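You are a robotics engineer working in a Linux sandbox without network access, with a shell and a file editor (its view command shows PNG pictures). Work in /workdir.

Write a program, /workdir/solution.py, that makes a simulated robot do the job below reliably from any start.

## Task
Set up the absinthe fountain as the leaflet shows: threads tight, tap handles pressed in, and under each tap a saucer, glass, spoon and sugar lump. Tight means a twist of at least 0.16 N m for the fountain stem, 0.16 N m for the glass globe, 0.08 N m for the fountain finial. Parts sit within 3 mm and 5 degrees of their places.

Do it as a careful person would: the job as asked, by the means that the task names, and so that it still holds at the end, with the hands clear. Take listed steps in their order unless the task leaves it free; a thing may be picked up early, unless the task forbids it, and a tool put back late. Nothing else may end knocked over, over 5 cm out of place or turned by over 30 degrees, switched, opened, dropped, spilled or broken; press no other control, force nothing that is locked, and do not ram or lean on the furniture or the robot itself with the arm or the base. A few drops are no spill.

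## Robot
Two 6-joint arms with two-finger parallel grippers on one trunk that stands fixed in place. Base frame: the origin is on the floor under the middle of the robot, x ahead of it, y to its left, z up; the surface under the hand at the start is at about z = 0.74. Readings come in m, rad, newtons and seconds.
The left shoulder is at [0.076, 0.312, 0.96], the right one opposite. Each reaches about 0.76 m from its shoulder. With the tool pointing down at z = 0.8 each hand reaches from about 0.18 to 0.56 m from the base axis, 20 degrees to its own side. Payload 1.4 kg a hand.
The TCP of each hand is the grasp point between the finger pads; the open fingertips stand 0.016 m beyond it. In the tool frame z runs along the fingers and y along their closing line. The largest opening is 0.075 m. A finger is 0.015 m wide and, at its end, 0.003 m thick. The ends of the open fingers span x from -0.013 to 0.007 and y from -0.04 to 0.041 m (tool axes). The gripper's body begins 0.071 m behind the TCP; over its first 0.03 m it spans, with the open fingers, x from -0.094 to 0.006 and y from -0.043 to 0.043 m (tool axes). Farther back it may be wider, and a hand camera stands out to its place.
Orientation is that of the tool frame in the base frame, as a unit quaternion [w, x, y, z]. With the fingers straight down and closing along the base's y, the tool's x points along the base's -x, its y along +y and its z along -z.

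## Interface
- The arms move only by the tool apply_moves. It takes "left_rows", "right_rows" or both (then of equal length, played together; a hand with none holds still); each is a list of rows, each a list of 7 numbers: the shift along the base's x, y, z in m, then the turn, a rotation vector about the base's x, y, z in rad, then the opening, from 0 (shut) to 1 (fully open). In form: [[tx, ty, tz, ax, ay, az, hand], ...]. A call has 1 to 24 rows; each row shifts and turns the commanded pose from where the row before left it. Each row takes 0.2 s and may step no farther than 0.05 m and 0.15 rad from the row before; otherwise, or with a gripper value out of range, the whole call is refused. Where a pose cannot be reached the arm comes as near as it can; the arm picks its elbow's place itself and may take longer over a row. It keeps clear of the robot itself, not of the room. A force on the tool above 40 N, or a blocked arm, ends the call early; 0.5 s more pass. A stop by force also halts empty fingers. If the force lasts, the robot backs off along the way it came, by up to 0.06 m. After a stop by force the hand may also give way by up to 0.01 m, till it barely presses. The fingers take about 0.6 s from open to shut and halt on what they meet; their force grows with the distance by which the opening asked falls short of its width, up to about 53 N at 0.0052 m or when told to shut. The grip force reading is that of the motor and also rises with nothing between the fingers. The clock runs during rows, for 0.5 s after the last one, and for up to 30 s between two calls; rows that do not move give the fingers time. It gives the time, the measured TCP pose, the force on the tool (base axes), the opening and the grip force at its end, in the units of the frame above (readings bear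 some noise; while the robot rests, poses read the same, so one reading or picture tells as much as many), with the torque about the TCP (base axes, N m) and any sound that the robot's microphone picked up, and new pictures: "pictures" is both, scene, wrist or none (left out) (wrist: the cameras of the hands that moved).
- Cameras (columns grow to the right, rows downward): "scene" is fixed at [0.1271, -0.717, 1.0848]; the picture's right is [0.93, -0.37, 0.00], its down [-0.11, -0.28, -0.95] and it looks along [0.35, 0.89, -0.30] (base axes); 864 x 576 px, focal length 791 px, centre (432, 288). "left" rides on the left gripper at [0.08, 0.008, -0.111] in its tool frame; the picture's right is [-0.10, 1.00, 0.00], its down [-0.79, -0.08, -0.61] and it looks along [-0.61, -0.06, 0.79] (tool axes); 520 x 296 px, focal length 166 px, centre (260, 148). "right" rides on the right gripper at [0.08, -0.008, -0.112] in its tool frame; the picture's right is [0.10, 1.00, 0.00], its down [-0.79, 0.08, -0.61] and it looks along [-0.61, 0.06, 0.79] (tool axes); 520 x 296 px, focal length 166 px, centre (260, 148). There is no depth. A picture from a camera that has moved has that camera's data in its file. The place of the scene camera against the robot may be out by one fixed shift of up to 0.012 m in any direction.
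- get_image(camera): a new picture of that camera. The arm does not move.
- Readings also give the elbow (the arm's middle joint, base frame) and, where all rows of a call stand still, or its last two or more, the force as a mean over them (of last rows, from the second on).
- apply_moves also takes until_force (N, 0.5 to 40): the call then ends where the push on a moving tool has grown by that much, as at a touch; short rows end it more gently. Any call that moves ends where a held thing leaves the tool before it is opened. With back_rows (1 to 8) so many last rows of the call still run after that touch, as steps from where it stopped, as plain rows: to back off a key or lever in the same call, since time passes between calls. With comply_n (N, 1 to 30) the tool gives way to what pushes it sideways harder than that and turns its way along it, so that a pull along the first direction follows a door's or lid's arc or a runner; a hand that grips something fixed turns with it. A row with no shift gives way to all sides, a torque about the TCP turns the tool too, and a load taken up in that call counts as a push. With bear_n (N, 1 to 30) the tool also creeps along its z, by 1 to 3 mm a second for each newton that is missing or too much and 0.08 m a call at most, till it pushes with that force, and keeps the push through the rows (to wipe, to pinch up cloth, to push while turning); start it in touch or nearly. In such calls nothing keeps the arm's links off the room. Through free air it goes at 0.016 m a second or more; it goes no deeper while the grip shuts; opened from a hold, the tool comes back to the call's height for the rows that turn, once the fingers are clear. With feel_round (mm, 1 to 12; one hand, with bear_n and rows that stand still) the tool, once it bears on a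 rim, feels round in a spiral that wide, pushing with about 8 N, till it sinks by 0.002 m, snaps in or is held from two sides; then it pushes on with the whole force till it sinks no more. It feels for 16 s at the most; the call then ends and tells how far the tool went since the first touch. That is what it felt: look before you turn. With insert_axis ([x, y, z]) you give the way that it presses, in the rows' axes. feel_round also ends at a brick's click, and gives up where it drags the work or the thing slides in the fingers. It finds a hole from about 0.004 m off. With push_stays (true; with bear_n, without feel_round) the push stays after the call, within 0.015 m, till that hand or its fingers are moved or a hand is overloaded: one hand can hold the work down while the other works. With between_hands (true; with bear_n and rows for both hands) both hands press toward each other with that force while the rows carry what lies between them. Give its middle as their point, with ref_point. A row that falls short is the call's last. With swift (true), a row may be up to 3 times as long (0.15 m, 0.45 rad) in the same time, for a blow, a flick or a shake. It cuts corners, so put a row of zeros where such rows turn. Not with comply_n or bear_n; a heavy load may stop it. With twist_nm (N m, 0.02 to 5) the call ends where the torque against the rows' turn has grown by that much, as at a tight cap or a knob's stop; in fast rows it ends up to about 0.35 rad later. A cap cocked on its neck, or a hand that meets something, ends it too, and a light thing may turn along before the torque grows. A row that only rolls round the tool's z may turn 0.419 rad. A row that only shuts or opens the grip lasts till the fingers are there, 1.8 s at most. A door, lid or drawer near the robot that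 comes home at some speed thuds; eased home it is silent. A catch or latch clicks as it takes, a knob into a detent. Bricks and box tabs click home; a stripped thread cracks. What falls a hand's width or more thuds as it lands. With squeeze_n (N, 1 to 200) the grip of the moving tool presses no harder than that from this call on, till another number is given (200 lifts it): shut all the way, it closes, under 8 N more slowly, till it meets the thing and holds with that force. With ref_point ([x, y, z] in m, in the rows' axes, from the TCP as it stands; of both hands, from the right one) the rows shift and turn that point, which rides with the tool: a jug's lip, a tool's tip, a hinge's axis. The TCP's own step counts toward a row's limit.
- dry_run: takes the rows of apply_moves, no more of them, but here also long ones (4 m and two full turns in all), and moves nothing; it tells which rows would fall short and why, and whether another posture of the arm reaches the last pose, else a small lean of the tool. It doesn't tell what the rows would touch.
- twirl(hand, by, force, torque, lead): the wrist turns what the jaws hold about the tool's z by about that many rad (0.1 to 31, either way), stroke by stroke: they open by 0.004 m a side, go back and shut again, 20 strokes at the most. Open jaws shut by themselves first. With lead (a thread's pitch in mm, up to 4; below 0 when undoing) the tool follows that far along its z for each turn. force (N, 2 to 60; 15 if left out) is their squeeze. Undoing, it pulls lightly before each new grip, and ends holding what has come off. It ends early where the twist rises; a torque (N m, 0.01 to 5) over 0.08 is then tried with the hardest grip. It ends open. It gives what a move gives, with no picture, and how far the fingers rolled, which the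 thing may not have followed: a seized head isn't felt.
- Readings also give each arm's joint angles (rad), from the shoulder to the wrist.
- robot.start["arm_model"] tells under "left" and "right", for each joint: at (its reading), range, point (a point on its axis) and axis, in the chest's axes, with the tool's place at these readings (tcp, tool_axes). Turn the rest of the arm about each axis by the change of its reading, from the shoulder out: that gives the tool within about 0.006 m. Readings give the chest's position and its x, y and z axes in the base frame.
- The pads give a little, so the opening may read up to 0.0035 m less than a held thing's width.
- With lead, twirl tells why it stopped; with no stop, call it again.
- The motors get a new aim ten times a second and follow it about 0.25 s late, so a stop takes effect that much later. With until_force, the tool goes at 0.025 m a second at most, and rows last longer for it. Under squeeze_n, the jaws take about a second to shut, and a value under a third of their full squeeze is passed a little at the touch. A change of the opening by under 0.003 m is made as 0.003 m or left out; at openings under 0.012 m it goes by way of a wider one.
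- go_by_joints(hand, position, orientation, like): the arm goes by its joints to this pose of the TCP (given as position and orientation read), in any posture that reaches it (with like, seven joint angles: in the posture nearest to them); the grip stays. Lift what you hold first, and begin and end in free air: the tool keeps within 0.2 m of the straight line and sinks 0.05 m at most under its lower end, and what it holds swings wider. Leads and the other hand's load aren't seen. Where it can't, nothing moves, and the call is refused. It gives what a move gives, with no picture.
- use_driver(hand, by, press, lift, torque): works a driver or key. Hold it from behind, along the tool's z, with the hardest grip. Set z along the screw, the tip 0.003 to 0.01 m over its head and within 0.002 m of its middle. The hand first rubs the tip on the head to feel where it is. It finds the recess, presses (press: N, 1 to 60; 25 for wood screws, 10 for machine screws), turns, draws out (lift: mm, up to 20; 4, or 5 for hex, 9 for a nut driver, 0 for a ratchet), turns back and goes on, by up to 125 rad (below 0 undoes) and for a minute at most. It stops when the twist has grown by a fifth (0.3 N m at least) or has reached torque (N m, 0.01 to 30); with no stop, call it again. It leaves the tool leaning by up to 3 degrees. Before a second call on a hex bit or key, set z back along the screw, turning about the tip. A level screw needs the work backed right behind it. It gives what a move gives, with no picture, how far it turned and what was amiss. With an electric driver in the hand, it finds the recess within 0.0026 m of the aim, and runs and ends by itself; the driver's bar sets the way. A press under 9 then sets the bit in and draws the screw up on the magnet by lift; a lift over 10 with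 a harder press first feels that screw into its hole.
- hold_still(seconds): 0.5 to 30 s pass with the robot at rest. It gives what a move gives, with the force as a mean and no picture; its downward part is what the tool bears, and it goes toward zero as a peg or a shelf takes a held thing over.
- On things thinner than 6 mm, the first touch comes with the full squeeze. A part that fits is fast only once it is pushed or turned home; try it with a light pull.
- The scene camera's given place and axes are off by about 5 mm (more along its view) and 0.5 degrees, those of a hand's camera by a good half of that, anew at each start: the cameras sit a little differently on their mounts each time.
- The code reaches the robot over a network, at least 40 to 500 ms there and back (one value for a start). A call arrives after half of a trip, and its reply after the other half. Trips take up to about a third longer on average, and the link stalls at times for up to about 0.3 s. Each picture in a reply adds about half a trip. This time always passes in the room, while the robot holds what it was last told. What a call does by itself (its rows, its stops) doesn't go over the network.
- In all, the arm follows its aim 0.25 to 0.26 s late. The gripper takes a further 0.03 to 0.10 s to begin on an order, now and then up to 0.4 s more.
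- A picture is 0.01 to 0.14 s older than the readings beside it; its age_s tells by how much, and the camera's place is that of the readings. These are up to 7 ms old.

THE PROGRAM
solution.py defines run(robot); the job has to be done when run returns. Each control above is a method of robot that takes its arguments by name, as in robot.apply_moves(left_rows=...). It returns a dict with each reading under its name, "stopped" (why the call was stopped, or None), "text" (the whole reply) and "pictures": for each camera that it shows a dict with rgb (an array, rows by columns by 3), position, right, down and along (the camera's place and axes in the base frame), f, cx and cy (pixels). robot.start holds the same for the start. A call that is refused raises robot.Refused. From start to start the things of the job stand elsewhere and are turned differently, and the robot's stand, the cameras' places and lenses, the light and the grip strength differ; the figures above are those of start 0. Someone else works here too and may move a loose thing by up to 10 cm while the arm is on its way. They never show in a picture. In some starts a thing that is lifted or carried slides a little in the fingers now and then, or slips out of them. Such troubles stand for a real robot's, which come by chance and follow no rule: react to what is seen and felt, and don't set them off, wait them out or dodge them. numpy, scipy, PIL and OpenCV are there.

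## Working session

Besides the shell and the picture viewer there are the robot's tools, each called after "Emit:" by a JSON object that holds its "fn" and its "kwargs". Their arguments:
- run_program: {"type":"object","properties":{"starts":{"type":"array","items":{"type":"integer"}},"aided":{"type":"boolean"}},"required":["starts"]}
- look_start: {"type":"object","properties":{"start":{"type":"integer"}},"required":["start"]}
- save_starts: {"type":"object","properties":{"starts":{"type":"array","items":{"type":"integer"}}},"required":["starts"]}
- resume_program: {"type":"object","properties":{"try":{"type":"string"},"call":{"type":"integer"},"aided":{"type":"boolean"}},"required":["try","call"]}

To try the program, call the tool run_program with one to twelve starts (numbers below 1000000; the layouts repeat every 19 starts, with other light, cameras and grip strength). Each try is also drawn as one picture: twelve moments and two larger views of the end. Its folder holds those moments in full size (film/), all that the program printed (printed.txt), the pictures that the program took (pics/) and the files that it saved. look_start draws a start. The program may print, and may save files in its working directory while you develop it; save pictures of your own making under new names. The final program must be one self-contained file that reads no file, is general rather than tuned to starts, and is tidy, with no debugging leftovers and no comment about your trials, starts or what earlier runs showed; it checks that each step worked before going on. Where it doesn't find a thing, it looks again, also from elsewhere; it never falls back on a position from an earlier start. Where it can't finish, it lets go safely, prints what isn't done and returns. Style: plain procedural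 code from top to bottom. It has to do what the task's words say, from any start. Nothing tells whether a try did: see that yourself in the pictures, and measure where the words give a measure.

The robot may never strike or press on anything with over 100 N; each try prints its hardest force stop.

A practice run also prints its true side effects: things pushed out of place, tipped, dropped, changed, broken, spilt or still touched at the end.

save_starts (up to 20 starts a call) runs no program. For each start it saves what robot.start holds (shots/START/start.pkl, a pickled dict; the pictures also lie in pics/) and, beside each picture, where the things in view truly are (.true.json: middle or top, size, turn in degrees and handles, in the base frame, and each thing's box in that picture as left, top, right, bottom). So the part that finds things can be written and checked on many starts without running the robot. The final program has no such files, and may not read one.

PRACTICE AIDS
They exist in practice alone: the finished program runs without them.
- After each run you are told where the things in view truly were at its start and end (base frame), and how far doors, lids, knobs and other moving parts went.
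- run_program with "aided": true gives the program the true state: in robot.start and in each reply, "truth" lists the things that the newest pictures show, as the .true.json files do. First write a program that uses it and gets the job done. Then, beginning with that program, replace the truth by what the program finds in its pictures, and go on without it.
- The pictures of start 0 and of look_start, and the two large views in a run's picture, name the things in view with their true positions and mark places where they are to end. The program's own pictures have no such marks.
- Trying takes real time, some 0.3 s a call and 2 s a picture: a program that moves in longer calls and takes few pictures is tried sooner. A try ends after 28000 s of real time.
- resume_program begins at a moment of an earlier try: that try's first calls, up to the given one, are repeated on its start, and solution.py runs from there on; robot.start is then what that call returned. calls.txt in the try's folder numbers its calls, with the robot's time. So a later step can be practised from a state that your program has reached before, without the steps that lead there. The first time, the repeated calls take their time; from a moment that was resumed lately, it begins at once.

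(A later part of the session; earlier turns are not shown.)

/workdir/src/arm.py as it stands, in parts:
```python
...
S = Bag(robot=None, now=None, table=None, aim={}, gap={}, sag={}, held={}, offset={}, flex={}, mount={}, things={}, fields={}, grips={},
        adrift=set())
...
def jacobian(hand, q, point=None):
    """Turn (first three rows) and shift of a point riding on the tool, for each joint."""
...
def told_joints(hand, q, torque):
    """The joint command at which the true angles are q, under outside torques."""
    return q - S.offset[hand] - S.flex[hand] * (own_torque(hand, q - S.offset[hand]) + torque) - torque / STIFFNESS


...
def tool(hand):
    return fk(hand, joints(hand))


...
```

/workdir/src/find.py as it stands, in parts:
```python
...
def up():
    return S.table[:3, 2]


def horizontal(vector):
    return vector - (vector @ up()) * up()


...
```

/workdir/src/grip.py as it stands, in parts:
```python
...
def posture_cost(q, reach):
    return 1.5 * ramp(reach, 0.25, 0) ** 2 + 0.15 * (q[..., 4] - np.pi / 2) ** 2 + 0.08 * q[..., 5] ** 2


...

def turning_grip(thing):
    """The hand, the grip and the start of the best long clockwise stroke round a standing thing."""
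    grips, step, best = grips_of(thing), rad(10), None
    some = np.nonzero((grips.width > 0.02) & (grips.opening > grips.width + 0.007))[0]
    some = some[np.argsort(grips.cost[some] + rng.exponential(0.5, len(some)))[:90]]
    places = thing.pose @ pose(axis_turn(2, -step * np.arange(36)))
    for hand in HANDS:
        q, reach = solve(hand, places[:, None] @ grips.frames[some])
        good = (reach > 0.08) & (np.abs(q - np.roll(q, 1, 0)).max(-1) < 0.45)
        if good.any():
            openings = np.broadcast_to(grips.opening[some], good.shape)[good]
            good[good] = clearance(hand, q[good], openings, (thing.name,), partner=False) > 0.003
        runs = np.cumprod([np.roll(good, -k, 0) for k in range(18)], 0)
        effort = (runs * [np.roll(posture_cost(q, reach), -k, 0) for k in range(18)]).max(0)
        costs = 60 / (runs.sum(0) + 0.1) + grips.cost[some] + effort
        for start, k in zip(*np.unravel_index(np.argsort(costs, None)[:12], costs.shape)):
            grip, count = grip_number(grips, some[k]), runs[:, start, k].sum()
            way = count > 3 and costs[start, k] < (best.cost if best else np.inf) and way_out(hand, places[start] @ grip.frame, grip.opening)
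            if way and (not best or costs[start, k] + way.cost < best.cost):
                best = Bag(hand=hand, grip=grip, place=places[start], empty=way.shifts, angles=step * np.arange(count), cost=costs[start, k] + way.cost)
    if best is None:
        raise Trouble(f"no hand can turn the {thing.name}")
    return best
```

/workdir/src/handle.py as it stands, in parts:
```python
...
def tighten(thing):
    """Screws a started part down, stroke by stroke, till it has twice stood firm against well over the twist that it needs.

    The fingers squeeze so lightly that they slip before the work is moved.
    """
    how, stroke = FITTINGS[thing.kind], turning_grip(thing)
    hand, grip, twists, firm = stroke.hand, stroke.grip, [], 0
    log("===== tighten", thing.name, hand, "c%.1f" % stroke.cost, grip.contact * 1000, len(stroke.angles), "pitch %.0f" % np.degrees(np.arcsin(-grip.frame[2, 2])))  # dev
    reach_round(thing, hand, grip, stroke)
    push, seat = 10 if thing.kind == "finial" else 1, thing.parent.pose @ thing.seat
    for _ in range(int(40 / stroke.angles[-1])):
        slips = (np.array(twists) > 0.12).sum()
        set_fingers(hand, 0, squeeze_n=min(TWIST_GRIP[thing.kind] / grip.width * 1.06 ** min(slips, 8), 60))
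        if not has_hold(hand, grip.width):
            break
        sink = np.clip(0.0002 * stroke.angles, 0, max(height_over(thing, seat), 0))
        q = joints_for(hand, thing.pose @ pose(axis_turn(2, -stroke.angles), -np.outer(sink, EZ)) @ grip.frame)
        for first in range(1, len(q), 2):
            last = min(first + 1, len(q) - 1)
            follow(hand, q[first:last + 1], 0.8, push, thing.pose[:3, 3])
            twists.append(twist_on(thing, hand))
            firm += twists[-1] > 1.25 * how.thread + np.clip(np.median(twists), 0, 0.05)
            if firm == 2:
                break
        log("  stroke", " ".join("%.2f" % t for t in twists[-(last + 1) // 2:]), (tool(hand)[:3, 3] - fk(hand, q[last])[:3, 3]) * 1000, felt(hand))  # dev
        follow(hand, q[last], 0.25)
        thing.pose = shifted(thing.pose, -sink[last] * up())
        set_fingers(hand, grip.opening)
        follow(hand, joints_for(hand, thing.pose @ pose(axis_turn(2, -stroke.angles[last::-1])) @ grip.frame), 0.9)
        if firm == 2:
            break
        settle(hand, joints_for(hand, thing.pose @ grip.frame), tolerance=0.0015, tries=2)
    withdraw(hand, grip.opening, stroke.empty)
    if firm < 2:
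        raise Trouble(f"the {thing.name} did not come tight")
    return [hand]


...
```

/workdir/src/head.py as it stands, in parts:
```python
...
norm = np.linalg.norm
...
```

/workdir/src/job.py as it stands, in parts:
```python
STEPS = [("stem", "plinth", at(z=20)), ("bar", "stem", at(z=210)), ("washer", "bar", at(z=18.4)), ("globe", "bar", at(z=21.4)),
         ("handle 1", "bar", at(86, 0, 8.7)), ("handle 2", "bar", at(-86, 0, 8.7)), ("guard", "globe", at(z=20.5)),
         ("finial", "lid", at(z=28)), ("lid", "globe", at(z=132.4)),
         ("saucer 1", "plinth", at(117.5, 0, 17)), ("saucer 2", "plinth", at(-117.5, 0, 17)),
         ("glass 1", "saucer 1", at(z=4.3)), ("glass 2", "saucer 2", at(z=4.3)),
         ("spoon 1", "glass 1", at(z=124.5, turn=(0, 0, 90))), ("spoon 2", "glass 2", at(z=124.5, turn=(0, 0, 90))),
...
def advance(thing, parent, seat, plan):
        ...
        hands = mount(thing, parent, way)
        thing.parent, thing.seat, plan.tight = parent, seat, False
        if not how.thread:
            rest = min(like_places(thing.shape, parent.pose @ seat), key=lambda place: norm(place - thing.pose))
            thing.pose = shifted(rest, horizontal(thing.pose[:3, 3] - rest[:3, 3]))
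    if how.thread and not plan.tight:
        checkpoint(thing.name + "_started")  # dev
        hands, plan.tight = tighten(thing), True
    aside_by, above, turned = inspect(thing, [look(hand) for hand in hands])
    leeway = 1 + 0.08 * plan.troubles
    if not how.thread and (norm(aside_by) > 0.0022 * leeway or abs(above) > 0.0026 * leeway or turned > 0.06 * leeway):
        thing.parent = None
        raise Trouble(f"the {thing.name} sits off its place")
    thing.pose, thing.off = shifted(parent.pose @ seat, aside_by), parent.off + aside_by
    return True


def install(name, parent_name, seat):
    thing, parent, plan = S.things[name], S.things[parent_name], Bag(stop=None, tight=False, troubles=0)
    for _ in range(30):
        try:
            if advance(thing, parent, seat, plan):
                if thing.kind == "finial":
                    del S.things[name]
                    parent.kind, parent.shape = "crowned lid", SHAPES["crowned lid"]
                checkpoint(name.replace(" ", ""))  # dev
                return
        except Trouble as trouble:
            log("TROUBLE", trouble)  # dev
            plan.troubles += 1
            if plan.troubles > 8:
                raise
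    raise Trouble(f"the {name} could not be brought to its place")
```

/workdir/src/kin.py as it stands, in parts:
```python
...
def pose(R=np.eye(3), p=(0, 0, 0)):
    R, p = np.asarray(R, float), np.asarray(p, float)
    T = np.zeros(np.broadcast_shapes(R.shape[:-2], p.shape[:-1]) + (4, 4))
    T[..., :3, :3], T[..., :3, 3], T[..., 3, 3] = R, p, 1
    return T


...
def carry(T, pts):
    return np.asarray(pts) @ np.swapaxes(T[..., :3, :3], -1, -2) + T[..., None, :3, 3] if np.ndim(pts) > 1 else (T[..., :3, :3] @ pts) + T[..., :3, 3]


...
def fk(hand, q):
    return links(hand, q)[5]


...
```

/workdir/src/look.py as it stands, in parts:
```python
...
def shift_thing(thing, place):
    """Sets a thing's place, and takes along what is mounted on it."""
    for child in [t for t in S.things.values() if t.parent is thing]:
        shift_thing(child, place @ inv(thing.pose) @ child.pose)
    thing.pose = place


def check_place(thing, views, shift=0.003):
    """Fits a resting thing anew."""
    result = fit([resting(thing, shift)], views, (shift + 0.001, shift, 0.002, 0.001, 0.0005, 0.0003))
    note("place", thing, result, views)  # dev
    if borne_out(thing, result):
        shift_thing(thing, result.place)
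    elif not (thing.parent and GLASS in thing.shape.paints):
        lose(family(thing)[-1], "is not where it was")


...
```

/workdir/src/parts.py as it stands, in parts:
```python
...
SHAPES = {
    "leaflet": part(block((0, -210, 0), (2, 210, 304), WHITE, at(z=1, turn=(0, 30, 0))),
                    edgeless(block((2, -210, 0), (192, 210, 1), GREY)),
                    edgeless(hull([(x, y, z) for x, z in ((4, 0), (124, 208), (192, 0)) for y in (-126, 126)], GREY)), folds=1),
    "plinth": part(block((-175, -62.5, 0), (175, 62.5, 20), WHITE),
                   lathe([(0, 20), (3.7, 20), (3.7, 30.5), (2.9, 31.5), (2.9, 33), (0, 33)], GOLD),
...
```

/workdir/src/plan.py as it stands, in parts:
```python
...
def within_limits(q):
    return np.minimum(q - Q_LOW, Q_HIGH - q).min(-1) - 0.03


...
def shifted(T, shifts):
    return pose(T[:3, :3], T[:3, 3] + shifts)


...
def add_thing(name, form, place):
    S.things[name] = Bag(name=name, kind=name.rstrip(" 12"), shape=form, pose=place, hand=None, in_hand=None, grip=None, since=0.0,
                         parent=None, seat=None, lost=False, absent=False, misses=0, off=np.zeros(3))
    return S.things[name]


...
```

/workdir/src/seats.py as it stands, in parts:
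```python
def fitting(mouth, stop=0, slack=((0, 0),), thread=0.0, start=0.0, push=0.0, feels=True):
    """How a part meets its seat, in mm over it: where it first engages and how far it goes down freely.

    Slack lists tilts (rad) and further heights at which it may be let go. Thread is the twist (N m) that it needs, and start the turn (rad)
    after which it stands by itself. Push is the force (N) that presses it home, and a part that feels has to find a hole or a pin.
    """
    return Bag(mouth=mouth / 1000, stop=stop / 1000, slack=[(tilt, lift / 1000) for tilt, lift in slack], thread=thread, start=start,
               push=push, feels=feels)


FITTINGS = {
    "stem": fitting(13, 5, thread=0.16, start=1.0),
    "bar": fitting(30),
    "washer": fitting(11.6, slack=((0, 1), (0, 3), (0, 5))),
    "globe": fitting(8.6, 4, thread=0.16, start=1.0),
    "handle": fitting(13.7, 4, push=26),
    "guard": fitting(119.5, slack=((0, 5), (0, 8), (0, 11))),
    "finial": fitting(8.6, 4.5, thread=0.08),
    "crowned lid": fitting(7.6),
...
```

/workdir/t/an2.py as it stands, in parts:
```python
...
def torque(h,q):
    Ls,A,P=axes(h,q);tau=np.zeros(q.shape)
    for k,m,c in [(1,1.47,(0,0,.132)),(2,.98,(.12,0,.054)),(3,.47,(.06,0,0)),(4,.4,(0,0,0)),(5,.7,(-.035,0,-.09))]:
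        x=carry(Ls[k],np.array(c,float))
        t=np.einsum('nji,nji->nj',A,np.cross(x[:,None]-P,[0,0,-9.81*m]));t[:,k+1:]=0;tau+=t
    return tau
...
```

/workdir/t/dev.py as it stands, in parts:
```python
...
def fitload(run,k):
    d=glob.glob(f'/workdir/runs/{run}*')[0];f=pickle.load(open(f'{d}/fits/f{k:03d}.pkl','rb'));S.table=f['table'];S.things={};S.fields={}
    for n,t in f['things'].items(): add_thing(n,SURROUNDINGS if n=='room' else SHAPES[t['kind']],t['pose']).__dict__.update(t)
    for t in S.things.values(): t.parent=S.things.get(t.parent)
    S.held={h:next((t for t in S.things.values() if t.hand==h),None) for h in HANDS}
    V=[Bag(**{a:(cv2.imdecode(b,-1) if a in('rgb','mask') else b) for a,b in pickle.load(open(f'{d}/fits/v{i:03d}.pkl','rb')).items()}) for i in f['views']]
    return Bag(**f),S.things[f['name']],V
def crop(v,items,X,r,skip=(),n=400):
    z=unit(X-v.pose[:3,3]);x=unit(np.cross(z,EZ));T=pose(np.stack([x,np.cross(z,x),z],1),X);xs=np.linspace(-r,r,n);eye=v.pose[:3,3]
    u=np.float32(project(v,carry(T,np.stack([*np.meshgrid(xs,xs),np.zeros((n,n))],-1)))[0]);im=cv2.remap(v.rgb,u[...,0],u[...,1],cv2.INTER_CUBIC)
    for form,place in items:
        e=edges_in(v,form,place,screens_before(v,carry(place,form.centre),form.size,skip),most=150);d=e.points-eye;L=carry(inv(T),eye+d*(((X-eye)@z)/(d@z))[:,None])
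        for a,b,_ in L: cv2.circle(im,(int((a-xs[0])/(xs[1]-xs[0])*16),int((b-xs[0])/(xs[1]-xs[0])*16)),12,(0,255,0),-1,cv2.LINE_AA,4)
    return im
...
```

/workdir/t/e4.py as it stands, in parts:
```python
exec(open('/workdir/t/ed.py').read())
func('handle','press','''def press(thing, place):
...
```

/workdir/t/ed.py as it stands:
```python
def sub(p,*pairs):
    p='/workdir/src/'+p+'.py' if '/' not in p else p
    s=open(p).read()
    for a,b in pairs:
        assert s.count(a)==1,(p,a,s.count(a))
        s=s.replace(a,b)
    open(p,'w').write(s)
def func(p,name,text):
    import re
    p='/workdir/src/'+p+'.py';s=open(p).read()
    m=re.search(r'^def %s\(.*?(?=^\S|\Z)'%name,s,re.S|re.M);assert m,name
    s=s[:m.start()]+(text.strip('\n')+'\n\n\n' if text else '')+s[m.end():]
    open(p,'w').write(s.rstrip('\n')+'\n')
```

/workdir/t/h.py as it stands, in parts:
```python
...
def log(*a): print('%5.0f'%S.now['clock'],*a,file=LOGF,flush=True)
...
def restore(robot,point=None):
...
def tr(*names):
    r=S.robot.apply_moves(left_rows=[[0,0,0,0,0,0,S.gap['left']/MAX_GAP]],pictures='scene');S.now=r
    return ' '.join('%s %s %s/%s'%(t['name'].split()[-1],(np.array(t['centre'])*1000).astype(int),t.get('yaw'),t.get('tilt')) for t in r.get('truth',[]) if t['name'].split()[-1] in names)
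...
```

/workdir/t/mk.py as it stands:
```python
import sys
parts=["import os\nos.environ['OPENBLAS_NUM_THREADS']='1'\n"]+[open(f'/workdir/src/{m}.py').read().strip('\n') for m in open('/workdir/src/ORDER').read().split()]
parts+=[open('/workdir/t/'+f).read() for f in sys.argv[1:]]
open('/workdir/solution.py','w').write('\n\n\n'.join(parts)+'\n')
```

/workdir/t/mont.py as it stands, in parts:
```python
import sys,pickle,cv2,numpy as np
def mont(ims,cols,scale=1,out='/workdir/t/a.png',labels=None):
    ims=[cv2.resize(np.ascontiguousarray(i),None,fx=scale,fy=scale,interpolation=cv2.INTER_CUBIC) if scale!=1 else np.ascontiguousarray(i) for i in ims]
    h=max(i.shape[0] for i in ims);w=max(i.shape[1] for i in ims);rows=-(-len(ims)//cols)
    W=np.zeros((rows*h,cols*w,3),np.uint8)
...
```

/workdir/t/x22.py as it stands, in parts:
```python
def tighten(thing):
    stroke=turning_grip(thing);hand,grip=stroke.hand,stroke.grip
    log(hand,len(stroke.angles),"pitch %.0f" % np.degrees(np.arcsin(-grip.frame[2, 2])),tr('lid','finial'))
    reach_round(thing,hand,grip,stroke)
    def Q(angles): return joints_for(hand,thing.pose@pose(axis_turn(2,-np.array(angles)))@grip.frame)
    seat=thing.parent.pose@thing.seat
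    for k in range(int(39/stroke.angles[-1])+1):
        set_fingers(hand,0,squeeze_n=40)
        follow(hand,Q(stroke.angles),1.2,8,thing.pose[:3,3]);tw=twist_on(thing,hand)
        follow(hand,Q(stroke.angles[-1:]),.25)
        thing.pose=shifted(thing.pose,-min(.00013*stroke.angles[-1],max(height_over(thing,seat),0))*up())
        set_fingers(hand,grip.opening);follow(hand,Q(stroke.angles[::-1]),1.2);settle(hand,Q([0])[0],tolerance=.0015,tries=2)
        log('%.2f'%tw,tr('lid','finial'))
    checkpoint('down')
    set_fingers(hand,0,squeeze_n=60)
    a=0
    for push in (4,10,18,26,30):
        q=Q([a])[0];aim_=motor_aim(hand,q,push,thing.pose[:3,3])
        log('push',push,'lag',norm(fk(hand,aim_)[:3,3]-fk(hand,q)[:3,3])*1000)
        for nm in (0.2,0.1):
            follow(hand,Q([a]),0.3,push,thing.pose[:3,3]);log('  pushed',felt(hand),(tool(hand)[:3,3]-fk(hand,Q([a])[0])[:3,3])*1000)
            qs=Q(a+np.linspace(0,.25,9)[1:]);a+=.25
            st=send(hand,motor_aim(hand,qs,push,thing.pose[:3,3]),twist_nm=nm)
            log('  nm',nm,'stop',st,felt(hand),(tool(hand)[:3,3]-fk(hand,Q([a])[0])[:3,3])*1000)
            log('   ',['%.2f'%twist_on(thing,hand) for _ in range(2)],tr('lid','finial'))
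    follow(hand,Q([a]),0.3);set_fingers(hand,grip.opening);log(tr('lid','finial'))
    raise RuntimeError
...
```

```bash
cd /workdir; grep -B3 "TROUBLE the lid" runs/033_start3/log.txt | cut -c1-170 | head -16; cat t/ov.py; python3 t/ov.py 033_start3 "[12,13,14,22,28,5,6,7]" 4
```

```text
 1495 ===== tighten finial right c3.7 [ 0.   0.  16.4] 18 pitch 71
 1508   [13] place finial d[0.5 0.1 0.1] r[-0. -0. -0.] sup [25] [72]
 1511   [14] place finial d[0.7 0.2 -0.1] r[-0. 0. -0.] sup [26 17] [69 77]
 1511 TROUBLE the lid is not where it was
--
 2141 checkpoint finial_started call 1098 cpu 14
 2141 ===== tighten finial right c3.7 [ 0.  0. 16.] 18 pitch 80
 2144   [22] place finial d[4.8 1.1 0. ] r[0. -0. 0.] sup [12] [51]
 2144 TROUBLE the lid is not where it was
--
 2917 checkpoint finial_started call 1582 cpu 20
 2917 ===== tighten finial right c3.7 [ 0.   0.  16.4] 18 pitch 71
 2922   [28] place finial d[-2.5 -1.3 -0.1] r[0. -0. -0.] sup [5] [77]
 2922 TROUBLE the lid is not where it was
--
 3333 checkpoint finial_started call 1831 cpu 25
import sys,glob,cv2
sys.path.insert(0,'/workdir/t');from mont import mont
fs=sorted(glob.glob('/workdir/runs/%s/ov/*.jpg'%sys.argv[1]))
if len(sys.argv)>2: fs=[fs[i] for i in eval(sys.argv[2]) if i<len(fs)]
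mont([cv2.imread(f)[...,::-1] for f in fs],int(sys.argv[3]) if len(sys.argv)>3 else 4)
```

View /workdir/t/a.png

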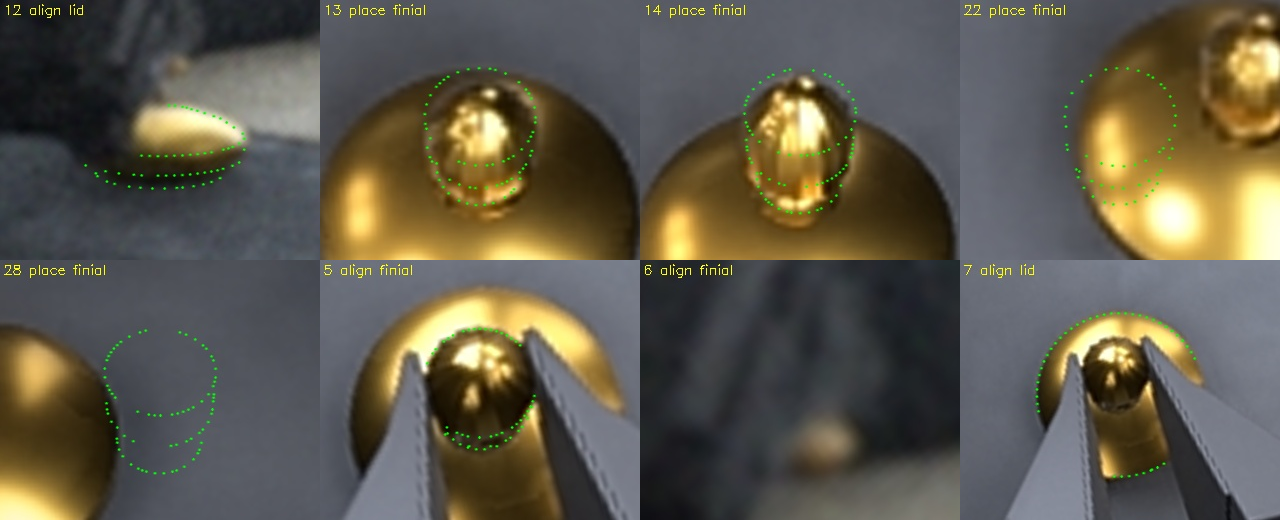

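```bash
cd /workdir; python3 - <<'E'
exec(open('/workdir/t/ed.py').read())
sub('look',('''    """Fits a resting thing anew."""
''','''    """Fits a resting thing anew; a finial on its lid is found by the lid."""
    thing = thing.parent if thing.kind == "finial" and thing.parent else thing
'''))
sub('seats',('''def fitting(mouth, stop=0, slack=((0, 0),), thread=0.0, start=0.0, push=0.0, feels=True):''','''def fitting(mouth, stop=0, slack=((0, 0),), thread=0.0, start=0.0, bear=1.0, push=0.0, feels=True):'''),
('''Thread is the twist (N m) that it needs, and start the turn (rad)
    after which it stands by itself. Push is the force (N) that presses it home, and a part that feels has to find a hole or a pin.''',
'''Thread is the twist (N m) that it needs, start the turn (rad)
    after which it stands by itself, and bear the push (N) that keeps the work still while it is turned. Push is the force (N) that presses
    it home, and a part that feels has to find a hole or a pin.'''),('               push=push, feels=feels)','               bear=bear, push=push, feels=feels)'),
('fitting(8.6, 4.5, thread=0.08)','fitting(8.6, 4.5, thread=0.08, bear=19)'))
sub('handle',('''    push, seat = 10 if thing.kind == "finial" else 1, thing.parent.pose @ thing.seat
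    for _ in range(int(40 / stroke.angles[-1])):''','''    seat = thing.parent.pose @ thing.seat
    for _ in range(int(50 / stroke.angles[-1])):'''),('0.8, push, thing.pose','0.8, how.bear, thing.pose'),
('''        thing.pose = shifted(thing.pose, -sink[last] * up())
''','''        thing.pose = shifted(thing.pose, -sink[last] * up())
        if thing.kind == "finial":
            shift_thing(thing.parent, shifted(thing.parent.pose, horizontal((tool(hand) - fk(hand, q[last]))[:3, 3])))
'''),('turning_grip(thing)\n','turning_grip(thing, FITTINGS[thing.kind].bear)\n'))
sub('grip',('def turning_grip(thing):','def turning_grip(thing, push):'),
('''        good = (reach > 0.08) &''','''        torque = push * jacobian(hand, q, thing.pose[:3, 3])[..., 5, :]
        good = (np.minimum(reach, 0.05 + within_limits(told_joints(hand, q, torque))) > 0.08) &'''),
('np.roll(posture_cost(q, reach), -k, 0)','np.roll(posture_cost(q, reach) + 0.6 * norm(torque[..., 3:], axis=-1), -k, 0)'))
sub('job',('''    aside_by, above''','''    if thing.kind == "finial":
        del S.things[thing.name]
        parent.kind, parent.shape = "crowned lid", SHAPES["crowned lid"]
        return True
    aside_by, above'''),('''                if thing.kind == "finial":
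                    del S.things[name]
                    parent.kind, parent.shape = "crowned lid", SHAPES["crowned lid"]
''',''))
E
cat > t/x23.py <<'E'
def main(robot):
    restore(robot)
    for n,p,seat in STEPS[:7]:
        t=S.things[n];t.parent=S.things[p];t.seat=seat
    ghosts={n:add_thing('ghost '+n,S.things[n].shape,np.eye(4)) for n,p,seat in STEPS[:2]+STEPS[3:6]}
    for n,p,seat in STEPS[:2]+STEPS[3:6]: ghosts[n].pose=(ghosts[p].pose if p in ghosts else S.things[p].pose)@seat;ghosts[n].since=1e9
    for n,p,seat in STEPS[:7]: S.things[n].parent=None
    for n,p,seat in STEPS[9:]+STEPS[7:8]:
        try: install(n,p,seat)
        except (Trouble,Impasse) as e: log('FAILED',n,e);break
        log(tr('plinth',n.split()[0].replace('sugar','lump')))
E
python3 t/mk.py h.py x23.py
```

```text
(no output)
```

Emit:
{"fn": "run_program", "kwargs": {"starts": [3,5,7], "aided": true}}

```text
start 3: the program ran to its end; ended at 399 s after 258 calls; force stops 0; side effects: none; picture: runs/036_start3/film.png
truly, at the start (base frame, m): marble plinth middle [0.444, 0.275, 0.756], turned -93.0 degrees; tap bar middle [0.307, 0.257, 0.777], turned -102.0 degrees; rubber washer middle [0.306, 0.457, 0.757], turned -79.0 degrees; ice guard middle [0.455, -0.071, 0.796], turned 166.0 degrees; fountain lid middle [0.538, -0.276, 0.758], turned -125.0 degrees; bistro saucer middle [0.341, 0.729, 0.75], turned 118.0 degrees; absinthe glass middle [0.629, 0.566, 0.802], turned 93.0 degrees; absinthe spoon middle [0.494, 0.593, 0.753], turned 169.0 degrees; sugar lump middle [0.374, -0.245, 0.752], turned -130.0 degrees; bistro saucer middle [0.49, 0.728, 0.75], turned -174.0 degrees; absinthe glass middle [0.608, 0.681, 0.802], turned 0.0 degrees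; absinthe spoon middle [0.479, 0.514, 0.753], turned 169.0 degrees; sugar lump middle [0.359, -0.276, 0.752], turned -100.0 degrees; fountain stem middle [0.685, 0.487, 0.86], turned -84.0 degrees; glass globe middle [0.624, -0.062, 0.81], turned -96.0 degrees; fountain finial middle [0.304, 0.069, 0.751], turned 120.0 degrees
truly, at the end (base frame, m): marble plinth middle [0.444, 0.275, 0.756], turned -93.0 degrees; tap bar middle [0.307, 0.257, 0.777], turned -102.0 degrees; rubber washer middle [0.306, 0.457, 0.757], turned -79.0 degrees; ice guard middle [0.455, -0.071, 0.796], turned 166.0 degrees; fountain lid middle [0.538, -0.276, 0.758], turned -125.0 degrees; bistro saucer middle [0.438, 0.159, 0.765], turned 75.0 degrees; absinthe glass middle [0.629, 0.566, 0.802], turned 93.0 degrees; absinthe spoon middle [0.494, 0.593, 0.753], turned 169.0 degrees; sugar lump middle [0.374, -0.245, 0.752], turned -130.0 degrees; bistro saucer middle [0.449, 0.393, 0.765], turned 147.0 degrees; absinthe glass middle [0.608, 0.686, 0.802], turned -4.0 degrees; absinthe spoon middle [0.479, 0.514, 0.753], turned 169.0 degrees; sugar lump middle [0.359, -0.276, 0.752], turned -100.0 degrees; fountain stem middle [0.685, 0.487, 0.86], turned -84.0 degrees; glass globe middle [0.624, -0.062, 0.81], turned -96.0 degrees; fountain finial middle [0.304, 0.069, 0.751], turned 120.0 degrees

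start 5: the program ran to its end; ended at 1324 s after 773 calls; force stops 0; side effects: none; picture: runs/036_start5/film.png
truly, at the start (base frame, m): marble plinth middle [0.481, 0.224, 0.756], turned -90.0 degrees; tap bar middle [0.351, 0.246, 0.777], turned -85.0 degrees; rubber washer middle [0.35, 0.442, 0.757], turned -110.0 degrees; ice guard middle [0.468, -0.293, 0.796], turned 174.0 degrees; fountain lid middle [0.493, -0.024, 0.758], turned -107.0 degrees; bistro saucer middle [0.417, 0.741, 0.75], turned -84.0 degrees; absinthe glass middle [0.665, 0.591, 0.802], turned 6.0 degrees; absinthe spoon middle [0.526, 0.564, 0.753], turned 178.0 degrees; sugar lump middle [0.474, -0.186, 0.752], turned -92.0 degrees; bistro saucer middle [0.547, 0.713, 0.75], turned -97.0 degrees; absinthe glass middle [0.67, 0.727, 0.802], turned 0.0 degrees; absinthe spoon middle [0.523, 0.484, 0.753], turned 178.0 degrees; sugar lump middle [0.482, -0.219, 0.752], turned -62.0 degrees; fountain stem middle [0.718, 0.498, 0.86], turned -155.0 degrees; glass globe middle [0.679, -0.152, 0.797], turned 169.0 degrees; fountain finial middle [0.545, -0.116, 0.751], turned -4.0 degrees
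truly, at the end (base frame, m): marble plinth middle [0.481, 0.224, 0.756], turned -90.0 degrees; rubber washer middle [0.35, 0.442, 0.757], turned -110.0 degrees; ice guard middle [0.468, -0.293, 0.796], turned 174.0 degrees; fountain lid middle [0.485, -0.029, 0.758], turned 169.0 degrees; bistro saucer middle [0.48, 0.343, 0.765], turned -155.0 degrees; absinthe glass middle [0.482, 0.345, 0.822], turned -30.0 degrees; absinthe spoon middle [0.451, 0.344, 0.886], turned 179.0 degrees; sugar lump middle [0.484, 0.345, 0.895], turned 90.0 degrees; bistro saucer middle [0.478, 0.106, 0.765], turned -133.0 degrees; absinthe glass middle [0.476, 0.105, 0.822], turned -41.0 degrees; absinthe spoon middle [0.445, 0.108, 0.886], turned -180.0 degrees; sugar lump middle [0.477, 0.104, 0.895], turned 90.0 degrees; fountain stem middle [0.718, 0.498, 0.86], turned -155.0 degrees; glass globe middle [0.679, -0.152, 0.797], turned 169.0 degrees; fountain finial middle [0.485, -0.029, 0.785], turned -166.0 degrees; tap handle middle [0.398, -0.166, 0.748], turned 74.0 degrees

start 7: the program ran to its end; ended at 21 s after 14 calls; force stops 0; side effects: af saucer0 is still touched; picture: runs/036_start7/film.png
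truly, at the start (base frame, m): marble plinth middle [0.377, 0.149, 0.756], turned -89.0 degrees; tap bar middle [0.269, 0.203, 0.777], turned -88.0 degrees; rubber washer middle [0.281, 0.442, 0.757], turned -88.0 degrees; ice guard middle [0.379, -0.206, 0.796], turned 140.0 degrees; fountain lid middle [0.403, -0.087, 0.758], turned -84.0 degrees; bistro saucer middle [0.298, 0.659, 0.75], turned 92.0 degrees; absinthe glass middle [0.596, 0.569, 0.802], turned -106.0 degrees; absinthe spoon middle [0.411, 0.517, 0.753], turned 179.0 degrees; sugar lump middle [0.272, -0.257, 0.752], turned -116.0 degrees; bistro saucer middle [0.444, 0.69, 0.75], turned -81.0 degrees; absinthe glass middle [0.584, 0.676, 0.802], turned -91.0 degrees; absinthe spoon middle [0.409, 0.437, 0.753], turned 179.0 degrees; sugar lump middle [0.266, -0.29, 0.752], turned -86.0 degrees; fountain stem middle [0.619, 0.447, 0.86], turned -122.0 degrees; glass globe middle [0.525, -0.212, 0.797], turned 170.0 degrees; fountain finial middle [0.627, -0.338, 0.751], turned -2.0 degrees
truly, at the end (base frame, m): marble plinth middle [0.377, 0.149, 0.756], turned -89.0 degrees; tap bar middle [0.269, 0.203, 0.777], turned -88.0 degrees; rubber washer middle [0.281, 0.442, 0.757], turned -88.0 degrees; ice guard middle [0.379, -0.206, 0.796], turned 140.0 degrees; fountain lid middle [0.403, -0.087, 0.758], turned -84.0 degrees; bistro saucer middle [0.299, 0.66, 0.808], turned 92.0 degrees; absinthe glass middle [0.596, 0.569, 0.802], turned -106.0 degrees; absinthe spoon middle [0.411, 0.517, 0.753], turned 179.0 degrees; sugar lump middle [0.272, -0.257, 0.752], turned -116.0 degrees; bistro saucer middle [0.444, 0.69, 0.75], turned -81.0 degrees; absinthe glass middle [0.584, 0.676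, 0.802], turned -91.0 degrees; absinthe spoon middle [0.409, 0.437, 0.753], turned 179.0 degrees; sugar lump middle [0.266, -0.29, 0.752], turned -86.0 degrees; fountain stem middle [0.619, 0.447, 0.86], turned -122.0 degrees; glass globe middle [0.525, -0.212, 0.797], turned 170.0 degrees; fountain finial middle [0.627, -0.338, 0.751], turned -2.0 degrees
```

```bash
cd /workdir; for s in 3 5 7; do echo "#### $s"; grep -v "\] place \|\] hold \|\] align\|checkpoint\|stroke" runs/036_start$s/log.txt | cut -c1-170 | head -50; done
```

```text
#### 3
    0 ===== saucer 1 left c2.9 at [ 0.  47.7 15.7] w5/11 p34/35 to [434.  158.4 757.3] final
   28   shut, expected 4.6 F[0.1 0.1 0. ] M[0.0, 0.0, 0.01] gap 3.6 grip 32
   31 TROUBLE no clear way for the left arm
   31 TROUBLE no clear way for the left arm
  101   [13] inspect saucer 1 d[-0.5 0.8 -2.4] r[0.2 -0.1 0. ] sup [27 48] [103 103]
  101   [15] inspect plinth d[-0.4 0.4 0.3] r[0.1 -0. -0. ] sup [33 51] [142 199]
  101   off [-0.1  0.5 -2.4] 0.1 deg
  103 plinth [444 275 756] -93.0/0 saucer [438 159 765] 75.0/0 saucer [490 728 750] -174.0/0
  103 ===== saucer 2 left c2.7 at [ 0.  47.8 15.8] w5/11 p35/35 to [447.7 393.1 756.8] final
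  134   shut, expected 4.6 F[-0.   0.5  0.2] M[-0.01, 0.05, 0.02] gap 2.4 grip 26
  182   [30] inspect saucer 2 d[-1.3 0. -1.8] r[1.1 -0.3 0. ] sup [36 35] [134 130]
  182   [32] inspect plinth d[-0.1 -0.5 -0.2] r[0.1 -0. -0. ] sup [34 50] [ 73 129]
  182   off [-1.3  0.6 -1.8] 1.0 deg
  184 plinth [444 275 756] -93.0/0 saucer [438 159 765] 75.0/0 saucer [449 393 765] 147.0/0
  184 ===== glass 1 left c3.3 at [ 0.   0.  52.1] w42/64 p27/27 to [435.6 159.8 758.5] final
  209   shut, expected 42.5 F[-1.8 -1.6  0.9] M[0.07, -0.03, -0.03] gap 52.8 grip 38
  213 TROUBLE the fingers did not close on the glass 1
  213 ===== glass 1 left c2.2 at [ 0.   0.  50.1] w43/65 p27/27 to [435.6 159.8 758.5] final
  234   shut, expected 42.6 F[-1.4 -1.2  0. ] M[0.03, -0.04, -0.02] gap 51.6 grip 38
  238 TROUBLE the fingers did not close on the glass 1
  238 ===== glass 1 left c2.2 at [ 0.   0.  50.1] w43/65 p27/27 to [435.6 159.8 758.5] final
  255   shut, expected 42.6 F[-0.1 -0.3  0.2] M[0.0, -0.02, -0.02] gap 52.1 grip 36
  259 TROUBLE the fingers did not close on the glass 1
  259 ===== glass 1 left c2.2 at [ 0.   0.  50.1] w43/65 p27/27 to [435.6 159.8 758.5] final
  273   shut, expected 42.6 F[-1.2 -0.8  0.5] M[0.06, 0.02, -0.01] gap 52.1 grip 37
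  278 TROUBLE the fingers did not close on the glass 1
  278 ===== glass 1 left c2.4 at [ 0.   0.  50.1] w43/65 p27/27 to [435.6 159.8 758.5] final
  293   shut, expected 42.6 F[-0.9 -0.5  0.2] M[0.02, -0.07, 0.0] gap 51.8 grip 38
  297 TROUBLE the fingers did not close on the glass 1
  297 ===== glass 1 left c2.9 at [ 0.   0.  50.1] w43/65 p27/27 to [435.6 159.8 758.5] final
  312   shut, expected 42.6 F[-0.8 -0.9  0.7] M[0.03, -0.01, 0.0] gap 51.4 grip 37
  317 TROUBLE the fingers did not close on the glass 1
  317 ===== glass 1 left c2.3 at [ 0.   0.  50.1] w43/65 p27/27 to [435.6 159.8 758.5] final
  342   shut, expected 42.6 F[-0.6 -0.6 -0.2] M[0.07, -0.05, -0.03] gap 51.6 grip 38
  346 TROUBLE the fingers did not close on the glass 1
  346 ===== glass 1 left c2.3 at [ 0.   0.  50.1] w43/65 p27/27 to [435.6 159.8 758.5] final
  368   shut, expected 42.6 F[-1.  -0.8  0.2] M[0.04, -0.08, 0.0] gap 50.6 grip 33
  372 TROUBLE the fingers did not close on the glass 1
  372 ===== glass 1 left c2.4 at [ 0.   0.  50.1] w43/65 p27/27 to [435.6 159.8 758.5] final
  395   shut, expected 42.6 F[1.3 0.9 0.1] M[-0.06, 0.02, -0.03] gap 51.8 grip 37
  399 TROUBLE the fingers did not close on the glass 1
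  399 FAILED glass 1 the fingers did not close on the glass 1
  399 end cpu 40
#### 5
    0 ===== saucer 1 left c2.9 at [ 0.  48.  15.9] w5/13 p35/36 to [476.1 109.4 754.6] final
   21   shut, expected 4.6 F[-1.8 -0.6  0.7] M[0.0, 0.01, 0.02] gap 3.6 grip 29
   82   [13] inspect saucer 1 d[-0.7 0.2 -2.1] r[0.7 0. -0. ] sup [27 28] [112 124]
   82   [15] inspect plinth d[0.5 1.2 0.1] r[0. -0. -0.] sup [31 43] [150 216]
   82   off [-1.1 -1.  -2.1] 0.7 deg
   83 plinth [481 224 756] -90.0/0 saucer [417 741 750] -84.0/0 saucer [478 106 765] -133.0/0
   83 ===== saucer 2 left c3.0 at [ 0.  46.9 15.1] w4/10 p36/36 to [477.4 343.5 754.8] final
   89 TROUBLE no clear way for the left arm
   89 ===== saucer 2 left c3.0 at [ 0.  46.9 15.1] w4/10 p36/36 to [477.4 343.5 754.8] final
   89 TROUBLE no clear way for the left arm
   89 ===== saucer 2 left c3.1 at [ 0.  46.9 15.1] w4/10 p36/35 to [477.4 343.5 754.8] final
  130   shut, expected 3.9 F[0.3 1.3 0.1] M[-0.01, -0.02, 0.0] gap 2.6 grip 29
  176   [30] inspect saucer 2 d[-0.2 0.3 -2.4] r[0.1 -0.4 0. ] sup [31 28] [107 128]
  176   [32] inspect plinth d[0.2 1.1 0.4] r[0. 0. -0.] sup [27 38] [177 180]
  176   off [-0.4 -0.7 -2.8] 0.5 deg
  178 plinth [481 224 756] -90.0/0 saucer [480 343 765] -154.0/0 saucer [478 106 765] -133.0/0
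  178 ===== glass 1 left c3.6 at [  0.    0.  100.6] w64/75 p20/20 to [475.6 107.5 757. ] final
  204   shut, expected 64.1 F[1.  0.7 0.1] M[-0.08, 0.03, 0.05] gap 65.3 grip 34
  256   settle blocked [-1.5  2.  -2.1] [-6.7  5.  -8.4] F[ 1.2 -0.2 -0.3] M[0.04, -0.01, -0.02] gap 65.3 grip 34
  265   [47] inspect glass 1 d[0. -0.5 1.7] r[0.4 0.3 -0. ] sup [18 32] [237 175]
  265   [49] inspect saucer 1 d[0.3 -0.1 -0.1] r[-0.1 0. -0. ] sup [39 29] [184 111]
  265   off [0.2 0.1 1.8] 0.6 deg
  266 plinth [481 224 756] -90.0/0 glass [665 591 802] 6.0/0 glass [476 105 822] -41.0/0
  266 ===== glass 2 left c3.3 at [ 0.   0.  91.8] w64/75 p23/23 to [475.3 342.6 755.9] final
  300   shut, expected 64.3 F[ 0.1 -0.3  0.2] M[0.0, 0.02, 0.05] gap 64.4 grip 36
  340   settle blocked [-3.  -0.8 -3. ] [-7.  -2.5 -9.6] F[-0.1 -0.6 -0.3] M[-0.01, 0.01, 0.01] gap 61.7 grip 33
  349   [64] inspect glass 2 d[0.4 -0.7 0.4] r[0.3 0.3 -0. ] sup [11 27] [246 109]
  349   [66] inspect saucer 2 d[0.6 0. 0.3] r[0. 0. 0.] sup [36 25] [148 179]
  349   off [-0.  -0.4  0.1] 0.4 deg
  351 plinth [481 224 756] -90.0/0 glass [482 345 822] -30.0/0 glass [476 105 822] -41.0/0
  351 ===== spoon 1 left c1.3 at [-51.6   0.    1. ] w11/33 p40/41 to [476.4 110.2 879.1] final
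  383   shut, expected 10.7 F[ 0.  -0.3 -0.2] M[-0.02, -0.03, 0.02] gap 9.9 grip 33
  436   [81] inspect spoon 1 d[0.2 1.2 1.2] r[1.4 -0.4 1.1] sup [29 29] [132 151]
  436   [83] inspect glass 1 d[0. -0.1 0.1] r[0. 0. 0.] sup [18 30] [245  50]
  436   off [0.6 1.8 1.1] 1.8 deg
  437 plinth [481 224 756] -90.0/0 spoon [526 564 753] 178.0/0 spoon [445 108 886] -180.0/0
  437 ===== spoon 2 left c1.4 at [-56.1   0.    1. ] w11/25 p44/44 to [476.2 345.7 878. ] final
  470   shut, expected 10.9 F[ 0.2 -0.  -0. ] M[-0.02, -0.01, 0.01] gap 9.9 grip 27
  507   settle blocked [-2.5  0.  -2.3] [-6.5 -0.5 -9.4] F[-2.2 -0.4  0.8] M[0.02, -0.05, -0.01] gap 9.9 grip 27
  514   [98] inspect spoon 2 d[0.9 -0.1 1.5] r[0.8 0.1 0.2] sup [35 37] [155 157]
  514   [100] inspect glass 2 d[0.1 0.1 0.3] r[-0. 0. -0.] sup [21 24] [247 129]
  514   off [0.9 0.4 1.2] 0.9 deg
  515 plinth [481 224 756] -90.0/0 spoon [451 345 886] 180.0/0 spoon [445 108 886] -180.0/0
  515 ===== sugar 1 right c3.6 at [ 0.   0.  11.7] w16/28 p49/49 to [476.9 110.2 881.7] final
  543   shut, expected 15.6 F[-0.3 -0.2  0.2] M[0.01, 0.02, 0.0] gap 15.8 grip 7
  588   [115] inspect sugar 1 d[-0.1 -1.2 -1.2] r[-0.1 0.4 -2.2] sup [69 15] [37 21]
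  588   [117] inspect spoon 1 d[0.1 -0.  0. ] r[-0. -0. 0.] sup [37 30] [241 103]
  588   off [ 0.  -1.6 -1.2] 2.2 deg
  589 plinth [481 224 756] -90.0/0 lump [ 474 -186  752] -92.0/0 lump [477 104 895] 90.0/0
  589 ===== sugar 2 right c2.0 at [ 0.  0. 12.] w16/24 p83/83 to [346.2  46.3 738.1] stop
#### 7
    0 ===== saucer 1 left c3.0 at [ 0.  48.  15.9] w5/13 p35/36 to [383.2  26.1 755.5] final
   18   shut, expected 4.6 F[ 0.8 -0.1  0.3] M[-0.02, 0.0, 0.0] gap 2.5 grip 29
   21 TROUBLE no clear way for the left arm
   21 TROUBLE no clear way for the left arm
   21 TROUBLE no clear way for the left arm
   21 TROUBLE no clear way for the left arm
   21 TROUBLE no clear way for the left arm
   21 TROUBLE no clear way for the left arm
   21 TROUBLE no clear way for the left arm
   21 TROUBLE no clear way for the left arm
   21 TROUBLE no clear way for the left arm
   21 FAILED saucer 1 no clear way for the left arm
   21 end cpu 38
```

```bash
cd /workdir; python3 - <<'E'
exec(open('t/dev.py').read())
rows=[]
for k in (47,64):
    f,th,V=fitload('036_start5',k);row=[]
    for v in V:
        X=carry(f.place,np.array([0,0,.06]))
        row+=[crop(v,[],X,.07,n=380),crop(v,[(th.shape,f.place)],X,.07,(th.name,),n=380)]
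    rows.append(np.concatenate(row,1))
cv2.imwrite('t/a.png',np.concatenate(rows,0)[...,::-1])
E
```

```text
(no output)
```

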